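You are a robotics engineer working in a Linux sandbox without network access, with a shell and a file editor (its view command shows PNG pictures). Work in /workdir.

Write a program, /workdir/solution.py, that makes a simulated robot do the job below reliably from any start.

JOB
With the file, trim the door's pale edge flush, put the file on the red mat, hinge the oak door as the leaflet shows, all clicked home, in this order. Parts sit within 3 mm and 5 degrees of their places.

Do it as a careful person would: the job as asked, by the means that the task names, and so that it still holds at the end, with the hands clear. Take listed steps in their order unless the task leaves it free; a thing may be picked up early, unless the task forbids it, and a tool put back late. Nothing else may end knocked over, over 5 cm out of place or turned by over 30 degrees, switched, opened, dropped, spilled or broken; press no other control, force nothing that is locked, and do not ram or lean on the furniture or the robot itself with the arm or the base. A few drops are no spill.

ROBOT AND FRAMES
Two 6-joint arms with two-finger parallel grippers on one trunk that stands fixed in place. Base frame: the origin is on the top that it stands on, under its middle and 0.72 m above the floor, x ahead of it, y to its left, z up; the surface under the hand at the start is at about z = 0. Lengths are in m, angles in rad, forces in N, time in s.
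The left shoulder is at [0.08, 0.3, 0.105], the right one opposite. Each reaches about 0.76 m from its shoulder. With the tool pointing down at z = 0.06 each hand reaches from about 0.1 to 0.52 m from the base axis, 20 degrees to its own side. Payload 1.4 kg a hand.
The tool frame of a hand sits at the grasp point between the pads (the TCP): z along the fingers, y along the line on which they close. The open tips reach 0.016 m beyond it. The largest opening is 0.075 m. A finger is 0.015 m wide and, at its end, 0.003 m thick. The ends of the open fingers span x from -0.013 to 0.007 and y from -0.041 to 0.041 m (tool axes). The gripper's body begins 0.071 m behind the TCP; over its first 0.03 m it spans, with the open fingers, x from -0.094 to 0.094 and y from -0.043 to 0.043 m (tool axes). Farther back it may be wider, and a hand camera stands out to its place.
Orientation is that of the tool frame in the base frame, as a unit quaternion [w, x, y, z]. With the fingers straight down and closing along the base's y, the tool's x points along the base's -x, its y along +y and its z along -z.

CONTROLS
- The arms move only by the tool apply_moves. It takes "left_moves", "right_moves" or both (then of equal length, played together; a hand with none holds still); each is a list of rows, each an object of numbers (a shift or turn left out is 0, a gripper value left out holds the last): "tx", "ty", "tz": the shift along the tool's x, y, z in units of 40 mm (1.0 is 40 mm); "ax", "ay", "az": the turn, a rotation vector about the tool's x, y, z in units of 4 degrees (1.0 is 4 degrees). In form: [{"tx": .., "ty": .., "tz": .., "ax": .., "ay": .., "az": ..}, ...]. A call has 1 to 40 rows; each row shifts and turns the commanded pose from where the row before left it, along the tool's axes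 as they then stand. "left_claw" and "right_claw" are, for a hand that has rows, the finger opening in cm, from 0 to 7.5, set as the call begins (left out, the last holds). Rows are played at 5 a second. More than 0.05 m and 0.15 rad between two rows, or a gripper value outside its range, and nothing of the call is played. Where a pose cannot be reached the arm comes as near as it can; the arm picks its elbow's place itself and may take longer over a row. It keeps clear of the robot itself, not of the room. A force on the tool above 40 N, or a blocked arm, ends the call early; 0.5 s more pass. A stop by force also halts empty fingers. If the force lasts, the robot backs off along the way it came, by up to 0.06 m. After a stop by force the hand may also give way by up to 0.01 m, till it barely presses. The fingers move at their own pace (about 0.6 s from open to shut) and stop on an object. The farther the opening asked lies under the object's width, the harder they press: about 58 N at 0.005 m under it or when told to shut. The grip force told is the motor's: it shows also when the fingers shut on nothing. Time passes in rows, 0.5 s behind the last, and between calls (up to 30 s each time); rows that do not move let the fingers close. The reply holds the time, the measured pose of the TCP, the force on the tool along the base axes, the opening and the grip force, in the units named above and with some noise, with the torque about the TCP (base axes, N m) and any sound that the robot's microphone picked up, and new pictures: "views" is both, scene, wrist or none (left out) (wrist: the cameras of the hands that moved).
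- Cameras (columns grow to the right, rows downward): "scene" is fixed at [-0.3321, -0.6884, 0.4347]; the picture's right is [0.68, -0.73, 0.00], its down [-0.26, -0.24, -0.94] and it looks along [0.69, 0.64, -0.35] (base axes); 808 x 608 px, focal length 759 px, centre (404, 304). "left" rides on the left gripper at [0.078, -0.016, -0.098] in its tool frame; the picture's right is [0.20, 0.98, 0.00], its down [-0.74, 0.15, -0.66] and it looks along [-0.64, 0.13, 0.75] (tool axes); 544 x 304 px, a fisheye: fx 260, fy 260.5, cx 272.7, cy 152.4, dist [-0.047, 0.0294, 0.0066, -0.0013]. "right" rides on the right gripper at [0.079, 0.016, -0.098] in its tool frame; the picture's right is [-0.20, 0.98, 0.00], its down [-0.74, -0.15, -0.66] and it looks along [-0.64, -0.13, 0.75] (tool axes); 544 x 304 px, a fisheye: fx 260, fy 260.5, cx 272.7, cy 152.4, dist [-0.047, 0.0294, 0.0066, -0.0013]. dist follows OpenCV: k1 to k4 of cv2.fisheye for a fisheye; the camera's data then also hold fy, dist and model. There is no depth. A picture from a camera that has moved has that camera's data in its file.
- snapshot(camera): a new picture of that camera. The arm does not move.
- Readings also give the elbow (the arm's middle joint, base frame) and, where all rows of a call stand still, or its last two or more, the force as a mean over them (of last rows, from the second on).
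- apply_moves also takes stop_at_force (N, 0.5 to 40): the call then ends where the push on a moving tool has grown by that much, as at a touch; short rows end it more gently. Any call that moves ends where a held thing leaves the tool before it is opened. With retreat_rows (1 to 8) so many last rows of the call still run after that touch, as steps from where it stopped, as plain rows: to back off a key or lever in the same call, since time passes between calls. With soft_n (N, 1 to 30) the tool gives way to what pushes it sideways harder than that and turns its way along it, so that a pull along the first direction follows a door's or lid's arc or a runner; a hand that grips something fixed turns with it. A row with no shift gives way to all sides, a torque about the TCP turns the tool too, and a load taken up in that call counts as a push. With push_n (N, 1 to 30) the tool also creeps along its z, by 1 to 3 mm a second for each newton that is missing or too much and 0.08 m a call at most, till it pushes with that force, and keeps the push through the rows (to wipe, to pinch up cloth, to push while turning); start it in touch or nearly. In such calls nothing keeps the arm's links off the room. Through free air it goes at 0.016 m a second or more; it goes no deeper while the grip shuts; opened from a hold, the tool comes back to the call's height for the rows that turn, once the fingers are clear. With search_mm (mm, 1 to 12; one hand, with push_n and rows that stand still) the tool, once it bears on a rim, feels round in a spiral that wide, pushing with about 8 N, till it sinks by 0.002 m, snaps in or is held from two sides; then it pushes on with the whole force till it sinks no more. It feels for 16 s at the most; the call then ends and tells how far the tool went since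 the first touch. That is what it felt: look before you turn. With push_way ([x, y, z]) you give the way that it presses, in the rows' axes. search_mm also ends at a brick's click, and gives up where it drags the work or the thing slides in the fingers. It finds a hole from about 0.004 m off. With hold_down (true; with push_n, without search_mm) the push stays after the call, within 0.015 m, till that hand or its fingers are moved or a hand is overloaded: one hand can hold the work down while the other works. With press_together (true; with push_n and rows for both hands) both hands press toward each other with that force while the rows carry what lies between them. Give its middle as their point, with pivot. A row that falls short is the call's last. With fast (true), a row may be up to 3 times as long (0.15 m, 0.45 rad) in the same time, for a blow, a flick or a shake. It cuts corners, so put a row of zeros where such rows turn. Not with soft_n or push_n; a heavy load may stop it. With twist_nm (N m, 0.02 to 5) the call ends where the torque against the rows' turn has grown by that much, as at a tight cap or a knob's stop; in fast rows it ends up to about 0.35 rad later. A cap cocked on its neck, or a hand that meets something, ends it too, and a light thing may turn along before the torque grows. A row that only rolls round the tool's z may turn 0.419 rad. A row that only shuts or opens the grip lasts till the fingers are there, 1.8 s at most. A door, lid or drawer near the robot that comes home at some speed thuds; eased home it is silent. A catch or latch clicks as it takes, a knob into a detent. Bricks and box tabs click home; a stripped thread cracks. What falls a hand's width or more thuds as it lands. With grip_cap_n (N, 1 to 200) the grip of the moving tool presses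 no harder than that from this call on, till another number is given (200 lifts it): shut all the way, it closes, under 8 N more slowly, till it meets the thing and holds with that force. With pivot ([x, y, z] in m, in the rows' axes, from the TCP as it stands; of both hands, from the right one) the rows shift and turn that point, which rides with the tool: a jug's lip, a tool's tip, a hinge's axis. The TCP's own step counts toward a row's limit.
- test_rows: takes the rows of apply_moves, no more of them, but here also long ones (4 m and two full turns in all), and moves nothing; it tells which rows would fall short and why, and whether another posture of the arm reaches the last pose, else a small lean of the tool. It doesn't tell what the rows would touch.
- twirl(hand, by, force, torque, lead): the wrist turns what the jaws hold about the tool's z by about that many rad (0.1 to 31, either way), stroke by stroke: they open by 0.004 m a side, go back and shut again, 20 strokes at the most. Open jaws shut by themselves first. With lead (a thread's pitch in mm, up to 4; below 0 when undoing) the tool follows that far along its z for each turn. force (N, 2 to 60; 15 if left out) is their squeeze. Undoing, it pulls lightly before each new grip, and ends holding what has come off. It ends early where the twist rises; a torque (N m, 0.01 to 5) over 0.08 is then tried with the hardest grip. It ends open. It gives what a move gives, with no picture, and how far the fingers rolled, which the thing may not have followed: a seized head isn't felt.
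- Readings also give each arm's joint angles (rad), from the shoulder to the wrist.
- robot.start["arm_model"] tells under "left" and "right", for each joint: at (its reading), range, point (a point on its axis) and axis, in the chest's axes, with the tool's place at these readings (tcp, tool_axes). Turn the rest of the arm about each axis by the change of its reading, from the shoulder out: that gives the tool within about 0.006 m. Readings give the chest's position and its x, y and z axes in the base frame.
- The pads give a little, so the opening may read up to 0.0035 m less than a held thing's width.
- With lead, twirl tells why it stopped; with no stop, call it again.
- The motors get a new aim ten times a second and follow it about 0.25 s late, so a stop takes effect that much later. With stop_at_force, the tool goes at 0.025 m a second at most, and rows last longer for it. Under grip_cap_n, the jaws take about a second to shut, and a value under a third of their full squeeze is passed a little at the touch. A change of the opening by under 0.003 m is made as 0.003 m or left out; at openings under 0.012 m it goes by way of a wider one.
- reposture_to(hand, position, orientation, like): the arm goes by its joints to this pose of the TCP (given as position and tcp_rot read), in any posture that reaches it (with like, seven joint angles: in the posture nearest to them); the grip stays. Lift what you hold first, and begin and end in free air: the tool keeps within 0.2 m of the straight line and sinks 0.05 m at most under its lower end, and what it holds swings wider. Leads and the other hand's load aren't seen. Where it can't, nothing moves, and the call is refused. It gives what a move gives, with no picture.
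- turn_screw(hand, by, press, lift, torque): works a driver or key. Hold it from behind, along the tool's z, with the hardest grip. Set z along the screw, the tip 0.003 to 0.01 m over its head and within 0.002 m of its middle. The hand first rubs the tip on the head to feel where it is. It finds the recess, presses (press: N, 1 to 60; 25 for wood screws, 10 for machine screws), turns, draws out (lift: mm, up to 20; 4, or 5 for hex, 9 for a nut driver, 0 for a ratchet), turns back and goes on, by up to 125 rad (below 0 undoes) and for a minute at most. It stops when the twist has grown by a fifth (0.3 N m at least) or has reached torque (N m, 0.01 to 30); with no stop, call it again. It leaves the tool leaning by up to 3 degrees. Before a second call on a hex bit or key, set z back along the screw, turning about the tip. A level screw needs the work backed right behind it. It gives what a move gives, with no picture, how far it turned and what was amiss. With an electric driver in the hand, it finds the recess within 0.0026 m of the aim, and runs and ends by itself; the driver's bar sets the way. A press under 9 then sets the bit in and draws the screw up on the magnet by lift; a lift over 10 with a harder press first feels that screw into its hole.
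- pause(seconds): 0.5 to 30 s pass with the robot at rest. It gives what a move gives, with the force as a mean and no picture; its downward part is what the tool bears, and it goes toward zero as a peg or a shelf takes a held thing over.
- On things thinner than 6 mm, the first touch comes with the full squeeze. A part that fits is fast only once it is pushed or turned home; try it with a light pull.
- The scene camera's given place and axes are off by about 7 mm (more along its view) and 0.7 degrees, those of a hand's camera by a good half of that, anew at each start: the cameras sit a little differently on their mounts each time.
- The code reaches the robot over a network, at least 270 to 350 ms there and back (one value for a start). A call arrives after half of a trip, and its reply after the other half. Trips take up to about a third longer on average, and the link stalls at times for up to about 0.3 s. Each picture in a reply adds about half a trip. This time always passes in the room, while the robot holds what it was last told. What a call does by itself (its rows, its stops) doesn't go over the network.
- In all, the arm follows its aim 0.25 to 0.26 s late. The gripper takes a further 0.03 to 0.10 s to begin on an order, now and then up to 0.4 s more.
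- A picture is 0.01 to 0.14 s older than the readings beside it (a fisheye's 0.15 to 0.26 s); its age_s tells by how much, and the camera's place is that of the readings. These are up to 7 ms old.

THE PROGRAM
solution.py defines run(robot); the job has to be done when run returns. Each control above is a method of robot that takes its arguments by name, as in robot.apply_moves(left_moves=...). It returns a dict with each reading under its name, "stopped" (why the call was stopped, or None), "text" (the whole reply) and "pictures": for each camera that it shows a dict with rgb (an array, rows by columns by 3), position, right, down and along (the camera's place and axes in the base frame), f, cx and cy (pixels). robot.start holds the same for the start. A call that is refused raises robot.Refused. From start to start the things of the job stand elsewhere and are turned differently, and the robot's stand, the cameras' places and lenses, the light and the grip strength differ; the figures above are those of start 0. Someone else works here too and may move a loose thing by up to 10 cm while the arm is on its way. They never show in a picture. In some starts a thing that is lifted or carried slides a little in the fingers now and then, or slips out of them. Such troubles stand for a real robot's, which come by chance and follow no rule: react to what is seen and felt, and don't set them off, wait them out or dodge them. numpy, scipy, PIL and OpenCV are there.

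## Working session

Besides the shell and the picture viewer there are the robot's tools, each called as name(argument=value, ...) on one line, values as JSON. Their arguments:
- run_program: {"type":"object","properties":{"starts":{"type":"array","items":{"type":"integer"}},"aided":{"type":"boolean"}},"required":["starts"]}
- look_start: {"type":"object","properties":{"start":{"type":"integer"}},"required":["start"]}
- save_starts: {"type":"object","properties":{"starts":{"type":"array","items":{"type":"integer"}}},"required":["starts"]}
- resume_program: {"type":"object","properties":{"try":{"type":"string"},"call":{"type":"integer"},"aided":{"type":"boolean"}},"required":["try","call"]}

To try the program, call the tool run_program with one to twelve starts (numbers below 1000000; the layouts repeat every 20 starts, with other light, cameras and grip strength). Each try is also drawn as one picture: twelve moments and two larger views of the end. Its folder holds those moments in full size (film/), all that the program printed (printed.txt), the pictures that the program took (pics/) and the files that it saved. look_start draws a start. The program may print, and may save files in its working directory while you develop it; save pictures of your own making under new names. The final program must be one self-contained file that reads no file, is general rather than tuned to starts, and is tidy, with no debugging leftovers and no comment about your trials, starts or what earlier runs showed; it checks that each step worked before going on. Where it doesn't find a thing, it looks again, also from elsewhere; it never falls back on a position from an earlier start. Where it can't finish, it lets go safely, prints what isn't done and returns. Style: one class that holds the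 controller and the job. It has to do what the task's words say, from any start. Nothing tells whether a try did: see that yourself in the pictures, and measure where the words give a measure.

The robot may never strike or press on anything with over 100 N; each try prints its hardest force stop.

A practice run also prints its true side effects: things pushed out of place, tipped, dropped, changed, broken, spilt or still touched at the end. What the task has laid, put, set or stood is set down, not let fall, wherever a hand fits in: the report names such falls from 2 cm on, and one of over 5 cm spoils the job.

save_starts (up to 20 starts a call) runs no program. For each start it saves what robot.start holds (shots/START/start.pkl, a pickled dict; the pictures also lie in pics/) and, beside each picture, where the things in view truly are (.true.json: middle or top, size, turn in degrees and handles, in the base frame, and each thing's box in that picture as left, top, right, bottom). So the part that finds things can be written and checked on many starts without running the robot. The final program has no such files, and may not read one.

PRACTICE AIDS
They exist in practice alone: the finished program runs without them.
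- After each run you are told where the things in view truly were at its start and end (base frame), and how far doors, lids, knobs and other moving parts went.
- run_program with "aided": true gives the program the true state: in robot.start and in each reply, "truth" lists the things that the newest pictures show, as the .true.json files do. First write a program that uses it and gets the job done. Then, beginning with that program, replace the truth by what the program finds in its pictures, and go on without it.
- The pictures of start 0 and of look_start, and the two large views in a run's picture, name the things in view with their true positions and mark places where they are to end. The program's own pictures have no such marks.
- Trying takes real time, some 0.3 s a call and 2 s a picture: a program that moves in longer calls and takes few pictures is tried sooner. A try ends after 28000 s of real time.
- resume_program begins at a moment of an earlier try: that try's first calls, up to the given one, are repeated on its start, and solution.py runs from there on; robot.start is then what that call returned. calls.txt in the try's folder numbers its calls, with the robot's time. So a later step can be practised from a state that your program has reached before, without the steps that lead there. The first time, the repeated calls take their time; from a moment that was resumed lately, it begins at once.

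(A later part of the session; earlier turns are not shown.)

run_program(starts=[2024,2025,2026,2027,2028,2029])

```text
start 2024: the program ran to its end; ended at 1380 s after 374 calls; force stops 0; side effects: none; picture: runs/054_start2024/film.png
truly, at the start (base frame, m): file middle [0.369, -0.275, 0.028], turned 30.0 degrees; small oak door middle [0.319, 0.03, 0.041], turned -90.0 degrees; red mat top [0.369, -0.275, 0.021], turned -90.0 degrees; cup hinge middle [0.275, 0.265, 0.023], turned -90.0 degrees; cup hinge middle [0.275, 0.365, 0.023], turned -90.0 degrees; expanding pin middle [0.369, 0.24, 0.017], turned -90.0 degrees; expanding pin middle [0.259, 0.508, 0.006], turned 177.0 degrees; arm cover middle [0.444, 0.265, 0.019], turned -90.0 degrees; expanding pin middle [0.181, 0.47, 0.011], turned -90.0 degrees; expanding pin middle [0.136, 0.253, 0.006], turned 108.0 degrees; arm cover middle [0.444, 0.315, 0.019], turned -90.0 degrees; press leaflet middle [0.644, 0.255, 0.133], turned -90.0 degrees; hinge leaflet middle [0.644, -0.195, 0.133], turned -90.0 degrees; door job board middle [0.369, 0.03, 0.021], turned -90.0 degrees
truly, at the end (base frame, m): file middle [0.371, -0.274, 0.028], turned 30.0 degrees; small oak door middle [0.318, 0.029, 0.041], turned -90.0 degrees; red mat top [0.369, -0.275, 0.021], turned -90.0 degrees; cup hinge middle [0.421, -0.056, 0.055], turned -90.0 degrees; cup hinge middle [0.422, 0.114, 0.056], turned -90.0 degrees; expanding pin middle [0.386, -0.08, 0.052], turned -139.0 degrees; expanding pin middle [0.386, 0.09, 0.052], turned -85.0 degrees; arm cover middle [0.436, -0.056, 0.073], turned -90.0 degrees; expanding pin middle [0.386, -0.032, 0.052], turned 129.0 degrees; expanding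 pin middle [0.386, 0.138, 0.053], turned -24.0 degrees; arm cover middle [0.436, 0.114, 0.073], turned -90.0 degrees; press leaflet middle [0.644, 0.255, 0.133], turned -90.0 degrees; hinge leaflet middle [0.644, -0.195, 0.133], turned -90.0 degrees; door job board middle [0.369, 0.03, 0.021], turned -90.0 degrees
The edge is flush, the file is on the mat and the door is hinged.

start 2025: the program ran to its end; ended at 1201 s after 320 calls; force stops 0; side effects: none; picture: runs/054_start2025/film.png
truly, at the start (base frame, m): file middle [0.369, -0.225, 0.028], turned 30.0 degrees; small oak door middle [0.319, 0.08, 0.041], turned -90.0 degrees; red mat top [0.369, -0.225, 0.021], turned -90.0 degrees; cup hinge middle [0.275, 0.315, 0.023], turned -90.0 degrees; cup hinge middle [0.192, 0.442, 0.02], turned -135.0 degrees; expanding pin middle [0.369, 0.29, 0.017], turned -90.0 degrees; expanding pin middle [0.145, 0.236, 0.006], turned -98.0 degrees; arm cover middle [0.444, 0.315, 0.019], turned -90.0 degrees; expanding pin middle [0.369, 0.38, 0.017], turned -90.0 degrees; expanding pin middle [0.29, 0.523, 0.011], turned 70.0 degrees; arm cover middle [0.444, 0.365, 0.019], turned -90.0 degrees; press leaflet middle [0.644, 0.305, 0.133], turned -90.0 degrees; door job board middle [0.369, 0.08, 0.021], turned -90.0 degrees; hinge leaflet middle [0.644, -0.145, 0.133], turned -90.0 degrees
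truly, at the end (base frame, m): file middle [0.374, -0.222, 0.028], turned 30.0 degrees; small oak door middle [0.319, 0.08, 0.041], turned -90.0 degrees; red mat top [0.369, -0.225, 0.021], turned -90.0 degrees; cup hinge middle [0.422, -0.004, 0.055], turned -89.0 degrees; cup hinge middle [0.422, 0.166, 0.055], turned -90.0 degrees; expanding pin middle [0.387, 0.019, 0.052], turned -132.0 degrees; expanding pin middle [0.387, 0.189, 0.053], turned 173.0 degrees; arm cover middle [0.436, 0.165, 0.073], turned -90.0 degrees; expanding pin middle [0.387, 0.141, 0.052], turned -165.0 degrees; expanding pin middle [0.387, -0.029, 0.053], turned -86.0 degrees; arm cover middle [0.436, -0.004, 0.073], turned -90.0 degrees; press leaflet middle [0.644, 0.305, 0.133], turned -90.0 degrees; door job board middle [0.369, 0.08, 0.021], turned -90.0 degrees
The edge is flush, the file is on the mat and the door is hinged.

start 2026: the program ran to its end; ended at 1011 s after 268 calls; force stops 1, the hardest at 40 N; side effects: none; picture: runs/054_start2026/film.png
truly, at the start (base frame, m): file middle [0.369, -0.275, 0.028], turned 30.0 degrees; small oak door middle [0.319, 0.03, 0.041], turned -90.0 degrees; red mat top [0.369, -0.275, 0.021], turned -90.0 degrees; cup hinge middle [0.275, 0.265, 0.023], turned -90.0 degrees; cup hinge middle [0.275, 0.365, 0.023], turned -90.0 degrees; expanding pin middle [0.369, 0.24, 0.017], turned -90.0 degrees; expanding pin middle [0.369, 0.285, 0.017], turned -90.0 degrees; arm cover middle [0.444, 0.265, 0.019], turned -90.0 degrees; expanding pin middle [0.369, 0.33, 0.017], turned -90.0 degrees; expanding pin middle [0.369, 0.375, 0.017], turned -90.0 degrees; arm cover middle [0.444, 0.315, 0.019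], turned -90.0 degrees; press leaflet middle [0.644, 0.255, 0.133], turned -90.0 degrees; hinge leaflet middle [0.644, -0.195, 0.133], turned -90.0 degrees; door job board middle [0.369, 0.03, 0.021], turned -90.0 degrees
truly, at the end (base frame, m): file middle [0.371, -0.274, 0.028], turned 30.0 degrees; small oak door middle [0.319, 0.03, 0.041], turned -90.0 degrees; red mat top [0.369, -0.275, 0.021], turned -90.0 degrees; cup hinge middle [0.422, -0.056, 0.056], turned -90.0 degrees; cup hinge middle [0.423, 0.114, 0.055], turned -90.0 degrees; expanding pin middle [0.388, 0.091, 0.052], turned -142.0 degrees; expanding pin middle [0.388, 0.139, 0.052], turned -123.0 degrees; arm cover middle [0.437, 0.114, 0.073], turned -91.0 degrees; expanding pin middle [0.387, -0.031, 0.052], turned -137.0 degrees; expanding pin middle [0.387, -0.079, 0.052], turned -162.0 degrees; arm cover middle [0.437, -0.056, 0.073], turned -90.0 degrees; press leaflet middle [0.644, 0.255, 0.133], turned -90.0 degrees; hinge leaflet middle [0.644, -0.195, 0.133], turned -90.0 degrees; door job board middle [0.369, 0.03, 0.021], turned -90.0 degrees
The edge is flush, the file is on the mat and the door is hinged.

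start 2027: the program ran to its end; ended at 1088 s after 271 calls; force stops 0; side effects: none; picture: runs/054_start2027/film.png
truly, at the start (base frame, m): file middle [0.319, -0.225, 0.028], turned 30.0 degrees; small oak door middle [0.269, 0.08, 0.041], turned -90.0 degrees; red mat top [0.319, -0.225, 0.021], turned -90.0 degrees; cup hinge middle [0.225, 0.315, 0.023], turned -90.0 degrees; cup hinge middle [0.144, 0.437, 0.016], turned -76.0 degrees; expanding pin middle [0.319, 0.29, 0.017], turned -90.0 degrees; expanding pin middle [0.319, 0.335, 0.017], turned -90.0 degrees; arm cover middle [0.394, 0.315, 0.019], turned -90.0 degrees; expanding pin middle [0.319, 0.38, 0.017], turned -90.0 degrees; expanding pin middle [0.319, 0.425, 0.017], turned -90.0 degrees; arm cover middle [0.394, 0.365, 0.019], turned -90.0 degrees; press leaflet middle [0.594, 0.305, 0.133], turned -90.0 degrees; hinge leaflet middle [0.594, -0.145, 0.133], turned -90.0 degrees; door job board middle [0.319, 0.08, 0.021], turned -90.0 degrees; rough pine batten middle [0.81, -0.282, 0.014], turned 90.0 degrees; white spirit bottle middle [0.76, 0.06, 0.122], turned 70.0 degrees
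truly, at the end (base frame, m): file middle [0.323, -0.224, 0.028], turned 30.0 degrees; small oak door middle [0.27, 0.081, 0.041], turned -90.0 degrees; red mat top [0.319, -0.225, 0.021], turned -90.0 degrees; cup hinge middle [0.373, 0.166, 0.055], turned -90.0 degrees; cup hinge middle [0.373, -0.004, 0.055], turned -90.0 degrees; expanding pin middle [0.338, 0.142, 0.052], turned -155.0 degrees; arm cover middle [0.387, 0.166, 0.073], turned -90.0 degrees; expanding pin middle [0.338, 0.19, 0.052], turned -132.0 degrees; expanding pin middle [0.338, 0.02, 0.052], turned -162.0 degrees; arm cover middle [0.387, -0.004, 0.073], turned -90.0 degrees; press leaflet middle [0.594, 0.305, 0.133], turned -90.0 degrees; door job board middle [0.319, 0.08, 0.021], turned -90.0 degrees; hinge leaflet middle [0.594, -0.145, 0.133], turned -90.0 degrees
The edge is flush, the file is on the mat and the door is hinged.

start 2028: the program ran to its end; ended at 1231 s after 333 calls; force stops 0; side effects: none; picture: runs/054_start2028/film.png
truly, at the start (base frame, m): file middle [0.369, -0.375, 0.028], turned 30.0 degrees; small oak door middle [0.319, -0.07, 0.041], turned -90.0 degrees; red mat top [0.369, -0.375, 0.021], turned -90.0 degrees; cup hinge middle [0.275, 0.165, 0.023], turned -90.0 degrees; cup hinge middle [0.275, 0.265, 0.023], turned -90.0 degrees; expanding pin middle [0.369, 0.14, 0.017], turned -90.0 degrees; expanding pin middle [0.143, 0.086, 0.006], turned -105.0 degrees; arm cover middle [0.444, 0.165, 0.019], turned -90.0 degrees; expanding pin middle [0.303, 0.37, 0.011], turned 162.0 degrees; expanding pin middle [0.369, 0.275, 0.017], turned -90.0 degrees; arm cover middle [0.444, 0.215, 0.019], turned -90.0 degrees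; hinge leaflet middle [0.644, -0.295, 0.133], turned -90.0 degrees; door job board middle [0.369, -0.07, 0.021], turned -90.0 degrees; press leaflet middle [0.644, 0.155, 0.133], turned -90.0 degrees
truly, at the end (base frame, m): file middle [0.37, -0.374, 0.028], turned 30.0 degrees; small oak door middle [0.318, -0.071, 0.041], turned -90.0 degrees; red mat top [0.369, -0.375, 0.021], turned -90.0 degrees; cup hinge middle [0.421, -0.156, 0.055], turned -90.0 degrees; cup hinge middle [0.421, 0.014, 0.055], turned -90.0 degrees; expanding pin middle [0.386, -0.18, 0.052], turned -133.0 degrees; expanding pin middle [0.386, 0.039, 0.053], turned -130.0 degrees; arm cover middle [0.436, -0.156, 0.073], turned 90.0 degrees; expanding pin middle [0.386, -0.01, 0.053], turned 16.0 degrees; expanding pin middle [0.386, -0.132, 0.052], turned -133.0 degrees; arm cover middle [0.436, 0.014, 0.072], turned -90.0 degrees; door job board middle [0.369, -0.07, 0.021], turned -90.0 degrees; hinge leaflet middle [0.644, -0.295, 0.133], turned -90.0 degrees
The edge is flush, the file is on the mat and the door is hinged.

start 2029: the program ran to its end; ended at 1192 s after 207 calls; force stops 0; side effects: none; picture: runs/054_start2029/film.png
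truly, at the start (base frame, m): file middle [0.319, -0.325, 0.028], turned 30.0 degrees; small oak door middle [0.269, -0.02, 0.041], turned -90.0 degrees; red mat top [0.319, -0.325, 0.021], turned -90.0 degrees; cup hinge middle [0.225, 0.215, 0.023], turned -90.0 degrees; cup hinge middle [0.225, 0.315, 0.023], turned -90.0 degrees; expanding pin middle [0.319, 0.19, 0.017], turned -90.0 degrees; expanding pin middle [0.132, 0.203, 0.011], turned -113.0 degrees; arm cover middle [0.394, 0.215, 0.019], turned -90.0 degrees; expanding pin middle [0.319, 0.28, 0.017], turned -90.0 degrees; expanding pin middle [0.347, 0.42, 0.011], turned -37.0 degrees; arm cover middle [0.394, 0.265, 0.019], turned -90.0 degrees; hinge leaflet middle [0.594, -0.245, 0.133], turned -90.0 degrees; press leaflet middle [0.594, 0.205, 0.133], turned -90.0 degrees; door job board middle [0.319, -0.02, 0.021], turned -90.0 degrees; rough pine batten middle [0.81, -0.382, 0.014], turned 90.0 degrees
truly, at the end (base frame, m): file middle [0.328, -0.226, 0.027], turned 27.0 degrees; small oak door middle [0.269, -0.02, 0.041], turned -90.0 degrees; red mat top [0.319, -0.325, 0.021], turned -90.0 degrees; cup hinge middle [0.225, 0.215, 0.023], turned -90.0 degrees; cup hinge middle [0.225, 0.315, 0.023], turned -90.0 degrees; expanding pin middle [0.319, 0.19, 0.017], turned -90.0 degrees; expanding pin middle [0.132, 0.203, 0.011], turned -113.0 degrees; arm cover middle [0.394, 0.215, 0.019], turned -90.0 degrees; expanding pin middle [0.319, 0.28, 0.017], turned -90.0 degrees; expanding pin middle [0.347, 0.42, 0.011], turned -37.0 degrees; arm cover middle [0.394, 0.265, 0.019], turned -90.0 degrees; hinge leaflet middle [0.594, -0.245, 0.133], turned -90.0 degrees; press leaflet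 middle [0.594, 0.205, 0.133], turned -90.0 degrees; door job board middle [0.319, -0.02, 0.021], turned -90.0 degrees
Not done: the edge is not flush all along, so the door is not hinged.
```

```bash
cd /workdir; cut -c1-150 runs/054_start2029/calls.txt | awk '{print}' | sed -n 1,210p | cut -c1-110; grep -n -i "force\|stopped" runs/054_start2026/calls.txt | grep -iv "stop_at\|push_n" | head -5 | cut -c1-250
```

```text
1 3.4 s apply_moves
2 7.0 s apply_moves
3 10.6 s apply_moves
4 15.3 s apply_moves
5 18.9 s apply_moves
6 23.0 s apply_moves
7 25.9 s apply_moves
8 29.4 s apply_moves
9 34.2 s apply_moves
10 37.6 s apply_moves
11 42.3 s apply_moves
12 45.5 s apply_moves
13 50.4 s apply_moves
14 55.4 s apply_moves
15 64.2 s apply_moves
16 72.2 s apply_moves
17 79.5 s apply_moves
18 86.8 s apply_moves
19 91.0 s apply_moves
20 94.5 s apply_moves
21 98.8 s apply_moves
22 117.5 s apply_moves
23 126.5 s apply_moves
24 136.6 s apply_moves
25 145.5 s apply_moves
26 166.2 s apply_moves
27 172.9 s apply_moves
28 181.1 s apply_moves
29 185.8 s apply_moves
30 192.1 s apply_moves
31 198.6 s apply_moves
32 205.9 s apply_moves
33 212.7 s apply_moves
34 230.7 s apply_moves
35 237.3 s apply_moves
36 244.3 s apply_moves
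37 251.0 s apply_moves
38 256.6 s apply_moves
39 260.4 s apply_moves
40 262.4 s apply_moves
41 263.5 s apply_moves
42 264.7 s apply_moves
43 265.8 s apply_moves
44 267.9 s apply_moves
45 270.3 s apply_moves
46 280.0 s apply_moves
47 282.1 s apply_moves
48 291.6 s apply_moves
49 293.3 s apply_moves
50 295.3 s apply_moves
51 298.0 s apply_moves
52 299.7 s apply_moves
53 301.2 s apply_moves
54 303.3 s apply_moves
55 305.4 s apply_moves
56 311.9 s apply_moves
57 316.9 s apply_moves
58 321.8 s apply_moves
59 323.8 s apply_moves
60 324.9 s apply_moves
61 326.0 s apply_moves
62 327.1 s apply_moves
63 329.2 s apply_moves
64 331.5 s apply_moves
65 335.1 s apply_moves
66 337.0 s apply_moves
67 339.2 s apply_moves
68 341.2 s apply_moves
69 346.9 s apply_moves
70 351.7 s apply_moves
71 357.4 s apply_moves
72 367.5 s apply_moves
73 373.5 s apply_moves
74 379.5 s apply_moves
75 384.4 s apply_moves
76 389.8 s apply_moves
77 397.9 s apply_moves
78 403.0 s apply_moves
79 408.0 s apply_moves
80 416.5 s apply_moves
81 422.3 s apply_moves
82 429.4 s apply_moves
83 434.3 s apply_moves
84 439.6 s apply_moves
85 447.6 s apply_moves
86 452.6 s apply_moves
87 457.7 s apply_moves
88 466.6 s apply_moves
89 472.4 s apply_moves
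90 479.6 s apply_moves
91 484.5 s apply_moves
92 490.0 s apply_moves
93 496.8 s apply_moves
94 501.1 s apply_moves
95 506.4 s apply_moves
96 514.7 s apply_moves
97 519.5 s apply_moves
98 524.6 s apply_moves
99 533.5 s apply_moves
100 539.3 s apply_moves
101 546.4 s apply_moves
102 551.2 s apply_moves
103 556.7 s apply_moves
104 564.8 s apply_moves
105 569.6 s apply_moves
106 574.7 s apply_moves
107 583.3 s apply_moves
108 589.1 s apply_moves
109 596.1 s apply_moves
110 600.9 s apply_moves
111 606.3 s apply_moves
112 614.4 s apply_moves
113 619.4 s apply_moves
114 624.4 s apply_moves
115 633.5 s apply_moves
116 640.0 s apply_moves
117 647.0 s apply_moves
118 651.4 s apply_moves
119 656.8 s apply_moves
120 664.6 s apply_moves
121 669.4 s apply_moves
122 674.5 s apply_moves
123 682.8 s apply_moves
124 688.8 s apply_moves
125 695.3 s apply_moves
126 700.1 s apply_moves
127 705.6 s apply_moves
128 713.2 s apply_moves
129 718.2 s apply_moves
130 723.2 s apply_moves
131 732.0 s apply_moves
132 737.8 s apply_moves
133 744.2 s apply_moves
134 749.1 s apply_moves
135 754.5 s apply_moves
136 762.4 s apply_moves
137 767.3 s apply_moves
138 772.3 s apply_moves
139 781.2 s apply_moves
140 787.0 s apply_moves
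141 793.5 s apply_moves
142 798.3 s apply_moves
143 803.7 s apply_moves
144 811.4 s apply_moves
145 816.3 s apply_moves
146 821.3 s apply_moves
147 830.4 s apply_moves
148 835.3 s apply_moves
149 841.9 s apply_moves
150 846.7 s apply_moves
151 852.2 s apply_moves
152 860.0 s apply_moves
153 864.8 s apply_moves
154 869.9 s apply_moves
155 878.7 s apply_moves
156 884.6 s apply_moves
157 891.0 s apply_moves
158 895.8 s apply_moves
159 901.1 s apply_moves
160 908.8 s apply_moves
161 913.5 s apply_moves
162 918.5 s apply_moves
163 927.4 s apply_moves
164 932.4 s apply_moves
165 939.5 s apply_moves
166 944.3 s apply_moves
167 949.7 s apply_moves
168 957.0 s apply_moves
169 962.0 s apply_moves
170 967.1 s apply_moves
171 975.5 s apply_moves
172 981.3 s apply_moves
173 988.2 s apply_moves
174 993.0 s apply_moves
175 998.4 s apply_moves
176 1005.9 s apply_moves
177 1010.7 s apply_moves
178 1015.9 s apply_moves
179 1024.3 s apply_moves
180 1029.3 s apply_moves
181 1036.3 s apply_moves
182 1041.1 s apply_moves
183 1046.8 s apply_moves
184 1054.7 s apply_moves
185 1059.8 s apply_moves
186 1065.0 s apply_moves
187 1073.8 s apply_moves
188 1078.9 s apply_moves
189 1086.0 s apply_moves
190 1090.7 s apply_moves
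191 1096.2 s apply_moves
192 1104.1 s apply_moves
193 1109.1 s apply_moves
194 1114.2 s apply_moves
195 1123.0 s apply_moves
196 1128.9 s apply_moves
197 1135.6 s apply_moves
198 1140.5 s apply_moves
199 1146.0 s apply_moves
200 1153.8 s apply_moves
201 1158.8 s apply_moves
202 1163.9 s apply_moves
203 1172.7 s apply_moves
204 1177.8 s apply_moves
205 1184.6 s apply_moves
206 1189.2 s apply_moves
207 1191.3 s apply_moves
```

View /workdir/runs/054_start2029/film.png

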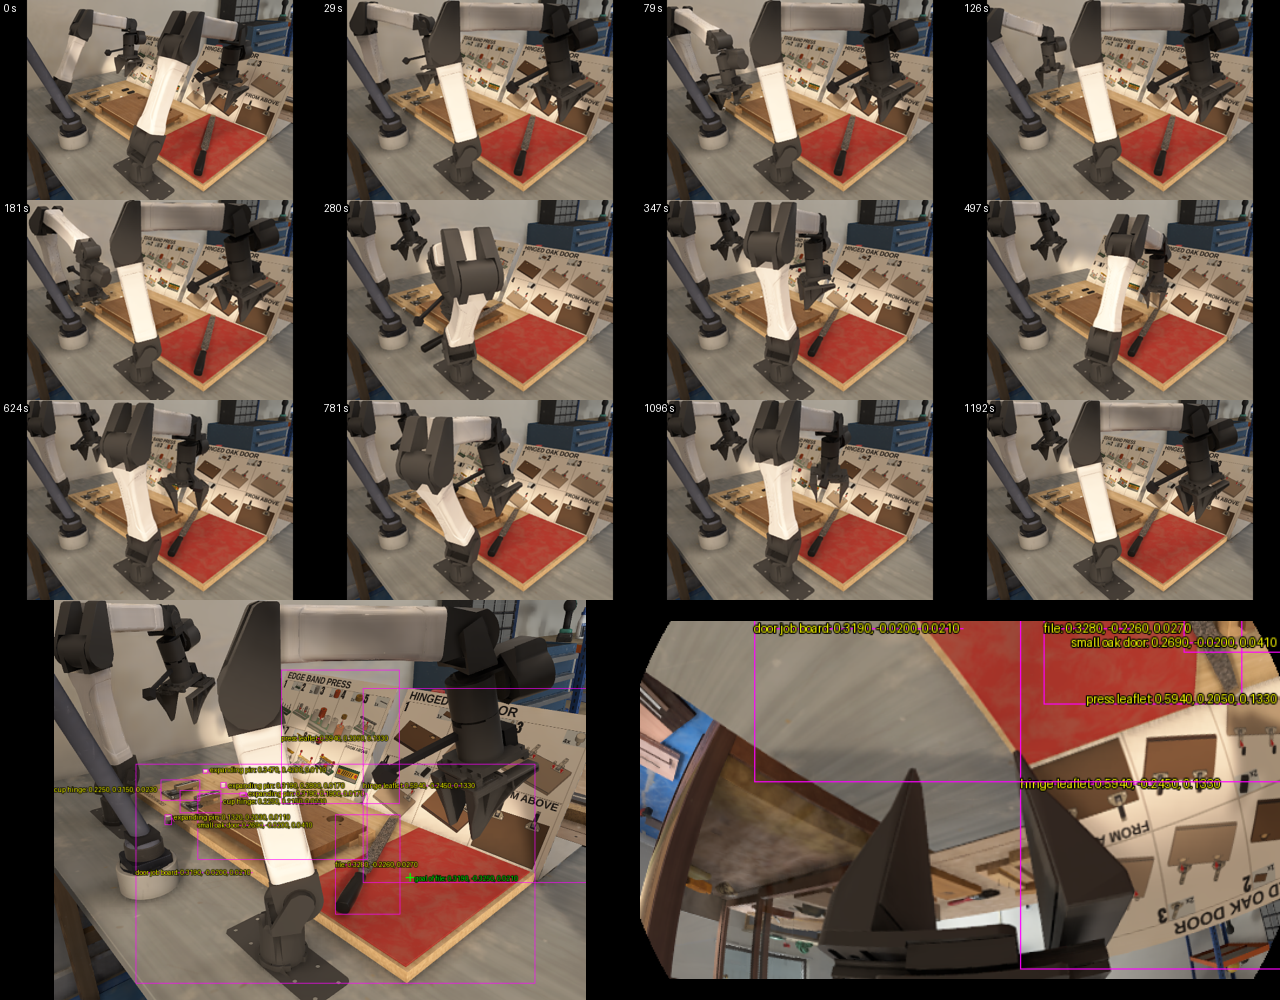

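View /workdir/runs/054_start2027/film.png

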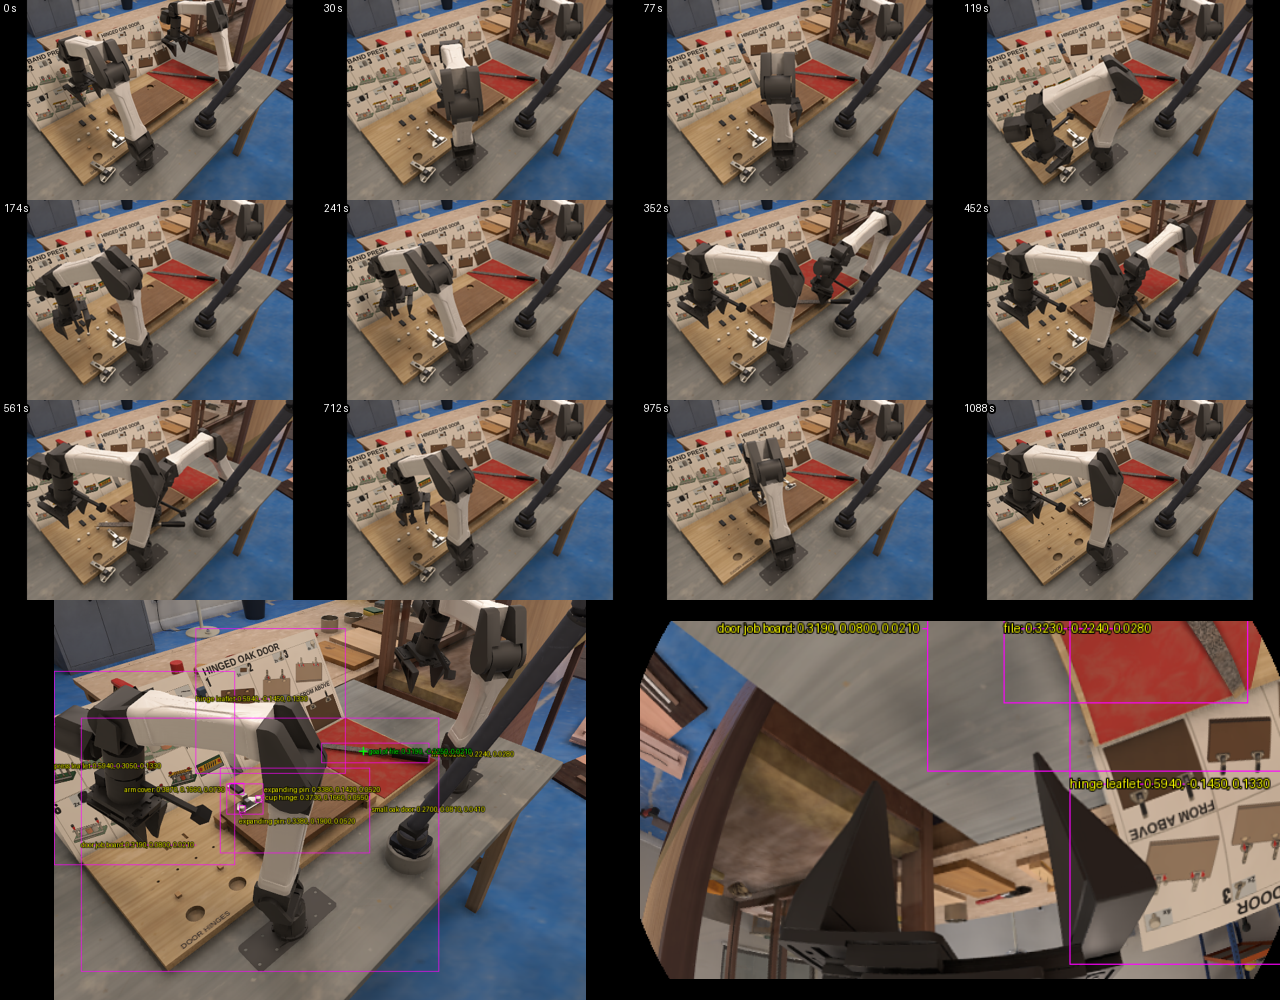

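```bash
cd /workdir/dev; ls ../runs/054_start2029/pics | grep png | sed -n 30,75p | tr '\n' ' '; grep -n "def reach" -A42 src/70_handling.py; grep -n "def pick" -A32 src/70_handling.py; cat t140.py | head -20; python t140.py 054_start2029 68,70,71,72,73,74,75,76,77,78,79,80
```

```text
048_left.png 050_left.png 051_left.png 053_left.png 054_left.png 056_left.png 057_left.png 059_left.png 061_right.png 069_right.png 071_right.png 072_right.png 073_right.png 074_right.png 081_right.png 083_right.png 084_right.png 092_right.png 096_right.png 098_right.png 099_right.png 100_right.png 102_right.png 103_right.png 104_right.png 105_right.png 107_right.png 108_right.png 109_right.png 110_right.png 112_right.png 113_right.png 114_right.png 115_right.png 117_right.png 118_right.png 119_right.png 120_right.png 122_right.png 123_right.png 124_right.png 125_right.png 126_right.png 128_right.png 129_right.png 130_right.png 69:    def reach(self, hand, part, grip):
70-        """Brings the open hand over a thing, ready for that grip; a pose to which no way leads is shunned."""
71-        tool = part.pose @ part.shape.grips.frames[grip]
72-        done = self.travel(hand, self.backed_off(tool, 0.03),
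73-                           part.shape.grips.widths[grip] + FINGER_ROOM[part.shape.name])
74-        self.shunned += [(hand, tool)] * (not done)
75-        return done
76-
77-    def pick(self, hand, part, grip):
78-        """Takes the thing under the hand and, unless it stands in its hole, lifts it; tells whether it is held."""
79-        shape, arm = part.shape, self.arms[hand]
80-        frame, width = shape.grips.frames[grip], shape.grips.widths[grip]
81-        freedom = np.array([1, 1, 0, 0, 0, len(shape.twins) < 3])
82-        found, share = self.fit_again(shape, self.look(hand), part.pose, freedom,
83-                                      0.006 if shape.name == "file" else 0.0025)
84-        self.note("hover", part, found, share)
85-        part.sharp = False
86-        if share > 0.08:
87-            part.pose = found if len(shape.twins) < 3 else pose(found[:3, 3], part.pose[:3, :3])
88-        elif not part.trusted:
89-            part.trusted = True
90-            return False
91-        part.trusted = False
92-        tool = part.pose @ frame
93-        went = self.move(hand, self.backed_off(tool, 0.012), self.backed_off(tool, 0.001), step=0.012, rest=1)
94-        miss = self.settle(hand, tool, 0.0007, 3) if went else np.inf
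95-        if miss < 0.007:
96-            if miss > 0.0025:
97-                self.press(hand, TIP, self.tool(hand), -3 * EZ, rest=2)
98-            self.send(hand, [], 1, rest=5, claw=0)
99-            part.width, part.grip = width, inverse(frame)
100-            slip = twist_between(part.grip, inverse(self.tool(hand)) @ part.pose)
101-            arm.held, part.in_hand = part, nudged(part.grip, slip * IN_FINGERS)
102-            part.taken, arm.side = part.in_hand, None
103-            self.note("shut", part, hand, tool)
104-            part.in_hole &= self.holds(hand) and self.opening(hand) < width + 0.002
105-            if part.in_hole:
106-                return True
107-            if self.holds(hand) and self.opening(hand) < width + 0.002:
108-                lifts = [distance * self.way_up(tool, distance) for distance in (0.012, 0.024)]
109-                self.move(hand, *shifted(self.tool(hand), np.array(lifts)), step=0.012, rest=2)
110-                if self.tool(hand)[2, 3] > tool[2, 3] + 0.01:
111-                    return self.holds(hand)
77:    def pick(self, hand, part, grip):
78-        """Takes the thing under the hand and, unless it stands in its hole, lifts it; tells whether it is held."""
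79-        shape, arm = part.shape, self.arms[hand]
80-        frame, width = shape.grips.frames[grip], shape.grips.widths[grip]
81-        freedom = np.array([1, 1, 0, 0, 0, len(shape.twins) < 3])
82-        found, share = self.fit_again(shape, self.look(hand), part.pose, freedom,
83-                                      0.006 if shape.name == "file" else 0.0025)
84-        self.note("hover", part, found, share)
85-        part.sharp = False
86-        if share > 0.08:
87-            part.pose = found if len(shape.twins) < 3 else pose(found[:3, 3], part.pose[:3, :3])
88-        elif not part.trusted:
89-            part.trusted = True
90-            return False
91-        part.trusted = False
92-        tool = part.pose @ frame
93-        went = self.move(hand, self.backed_off(tool, 0.012), self.backed_off(tool, 0.001), step=0.012, rest=1)
94-        miss = self.settle(hand, tool, 0.0007, 3) if went else np.inf
95-        if miss < 0.007:
96-            if miss > 0.0025:
97-                self.press(hand, TIP, self.tool(hand), -3 * EZ, rest=2)
98-            self.send(hand, [], 1, rest=5, claw=0)
99-            part.width, part.grip = width, inverse(frame)
100-            slip = twist_between(part.grip, inverse(self.tool(hand)) @ part.pose)
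101-            arm.held, part.in_hand = part, nudged(part.grip, slip * IN_FINGERS)
102-            part.taken, arm.side = part.in_hand, None
103-            self.note("shut", part, hand, tool)
104-            part.in_hole &= self.holds(hand) and self.opening(hand) < width + 0.002
105-            if part.in_hole:
106-                return True
107-            if self.holds(hand) and self.opening(hand) < width + 0.002:
108-                lifts = [distance * self.way_up(tool, distance) for distance in (0.012, 0.024)]
109-                self.move(hand, *shifted(self.tool(hand), np.array(lifts)), step=0.012, rest=2)
from util import *
import glob,sys
d='/workdir/runs/'+sys.argv[1]; ims=[]
for n in sys.argv[2].split(','):
    for f in glob.glob(d+'/pics/%s_*.png'%n):
        im=cv2.imread(f)[::-1,::-1,::-1].copy(); cv2.putText(im,f.split('/')[-1],(4,14),0,.5,(0,255,0)); ims.append(im)
save('a.png',grid(ims,3))Traceback (most recent call last):
  File "/workdir/dev/t140.py", line 7, in <module>
    save('a.png',grid(ims,3))
                 ~~~~^^^^^^^
  File "/workdir/dev/util.py", line 6, in grid
    h=max(i.shape[0] for i in ims); w=max(i.shape[1] for i in ims); r=(len(ims)+cols-1)//cols
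ValueError: max() iterable argument is empty
```

View /workdir/pics/a.png

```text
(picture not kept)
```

```bash
cd /workdir/dev; python t140.py 054_start2029 074,081,083,084,092,096,098,099,100,102,103,104,105,107,108,109,110,112; cp ../pics/a.png ../pics/b.png; L=$(ls ../runs/054_start2027/pics | grep left.png | tail -3 | cut -c1-3 | tr '\n' ','); python t140.py 054_start2027 ${L%,}; grep -n "def fit_again" -A14 src/60_parts.py; grep -n "^SURE" src/00_head.py; grep -n "def views_of" -A28 src/*.py | cut -d- -f3-
```

```text
22:    def fit_again(self, shape, view, frame, freedom, spread):
23-        """Like fit_near, for one view of a part that can have moved only a little, in the ways that freedom allows."""
24-        window = make_window(view, apply(frame, shape.middle), shape.radius + 3 * spread)
25-        scale, middle = np.repeat([1, 1 / (shape.radius + 0.006)], 3) * spread, frame @ pose(shape.middle)
26-        whole = max(edge_match(shape, window, frame[None], 2)[1][0], 0.3 * shape.table[..., 6].sum(-1).mean())
27-
28-        def cost(tried):
29-            off = length(twist_between(middle, tried @ pose(shape.middle)) / scale)
30-            return 0.06 * whole * np.sqrt(off ** 2 + 0.03)
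31-
32-        twists = self.random.normal(size=(1500, 6)) * scale * freedom * self.random.random((1500, 1)) * 1.5
33-        best, _ = fit_shape(shape, [window], nudged(middle, twists) @ pose(-shape.middle), cost, self.random, freedom)
34-        return best, fit_score(shape, [window], best[None], 2)[0] / whole
35-
36-    def fit_held(self, part, view, slide=0.002):
68:SURE = {"file": 0.32, "hinge": 0.09, "pin": 0.13, "cover": 0.19}
src/47_room.py:219:    def views_of(self, spot, swerves, distance, ahead=False):
        """Views of spot from several sides, by the first hand that gets any."""
        for hand in self.nearest_hands(spot):
            views = list(filter(None, (self.gaze(hand, spot, swerve, distance, ahead) for swerve in swerves)))
            if views:
                return views
        return []
```

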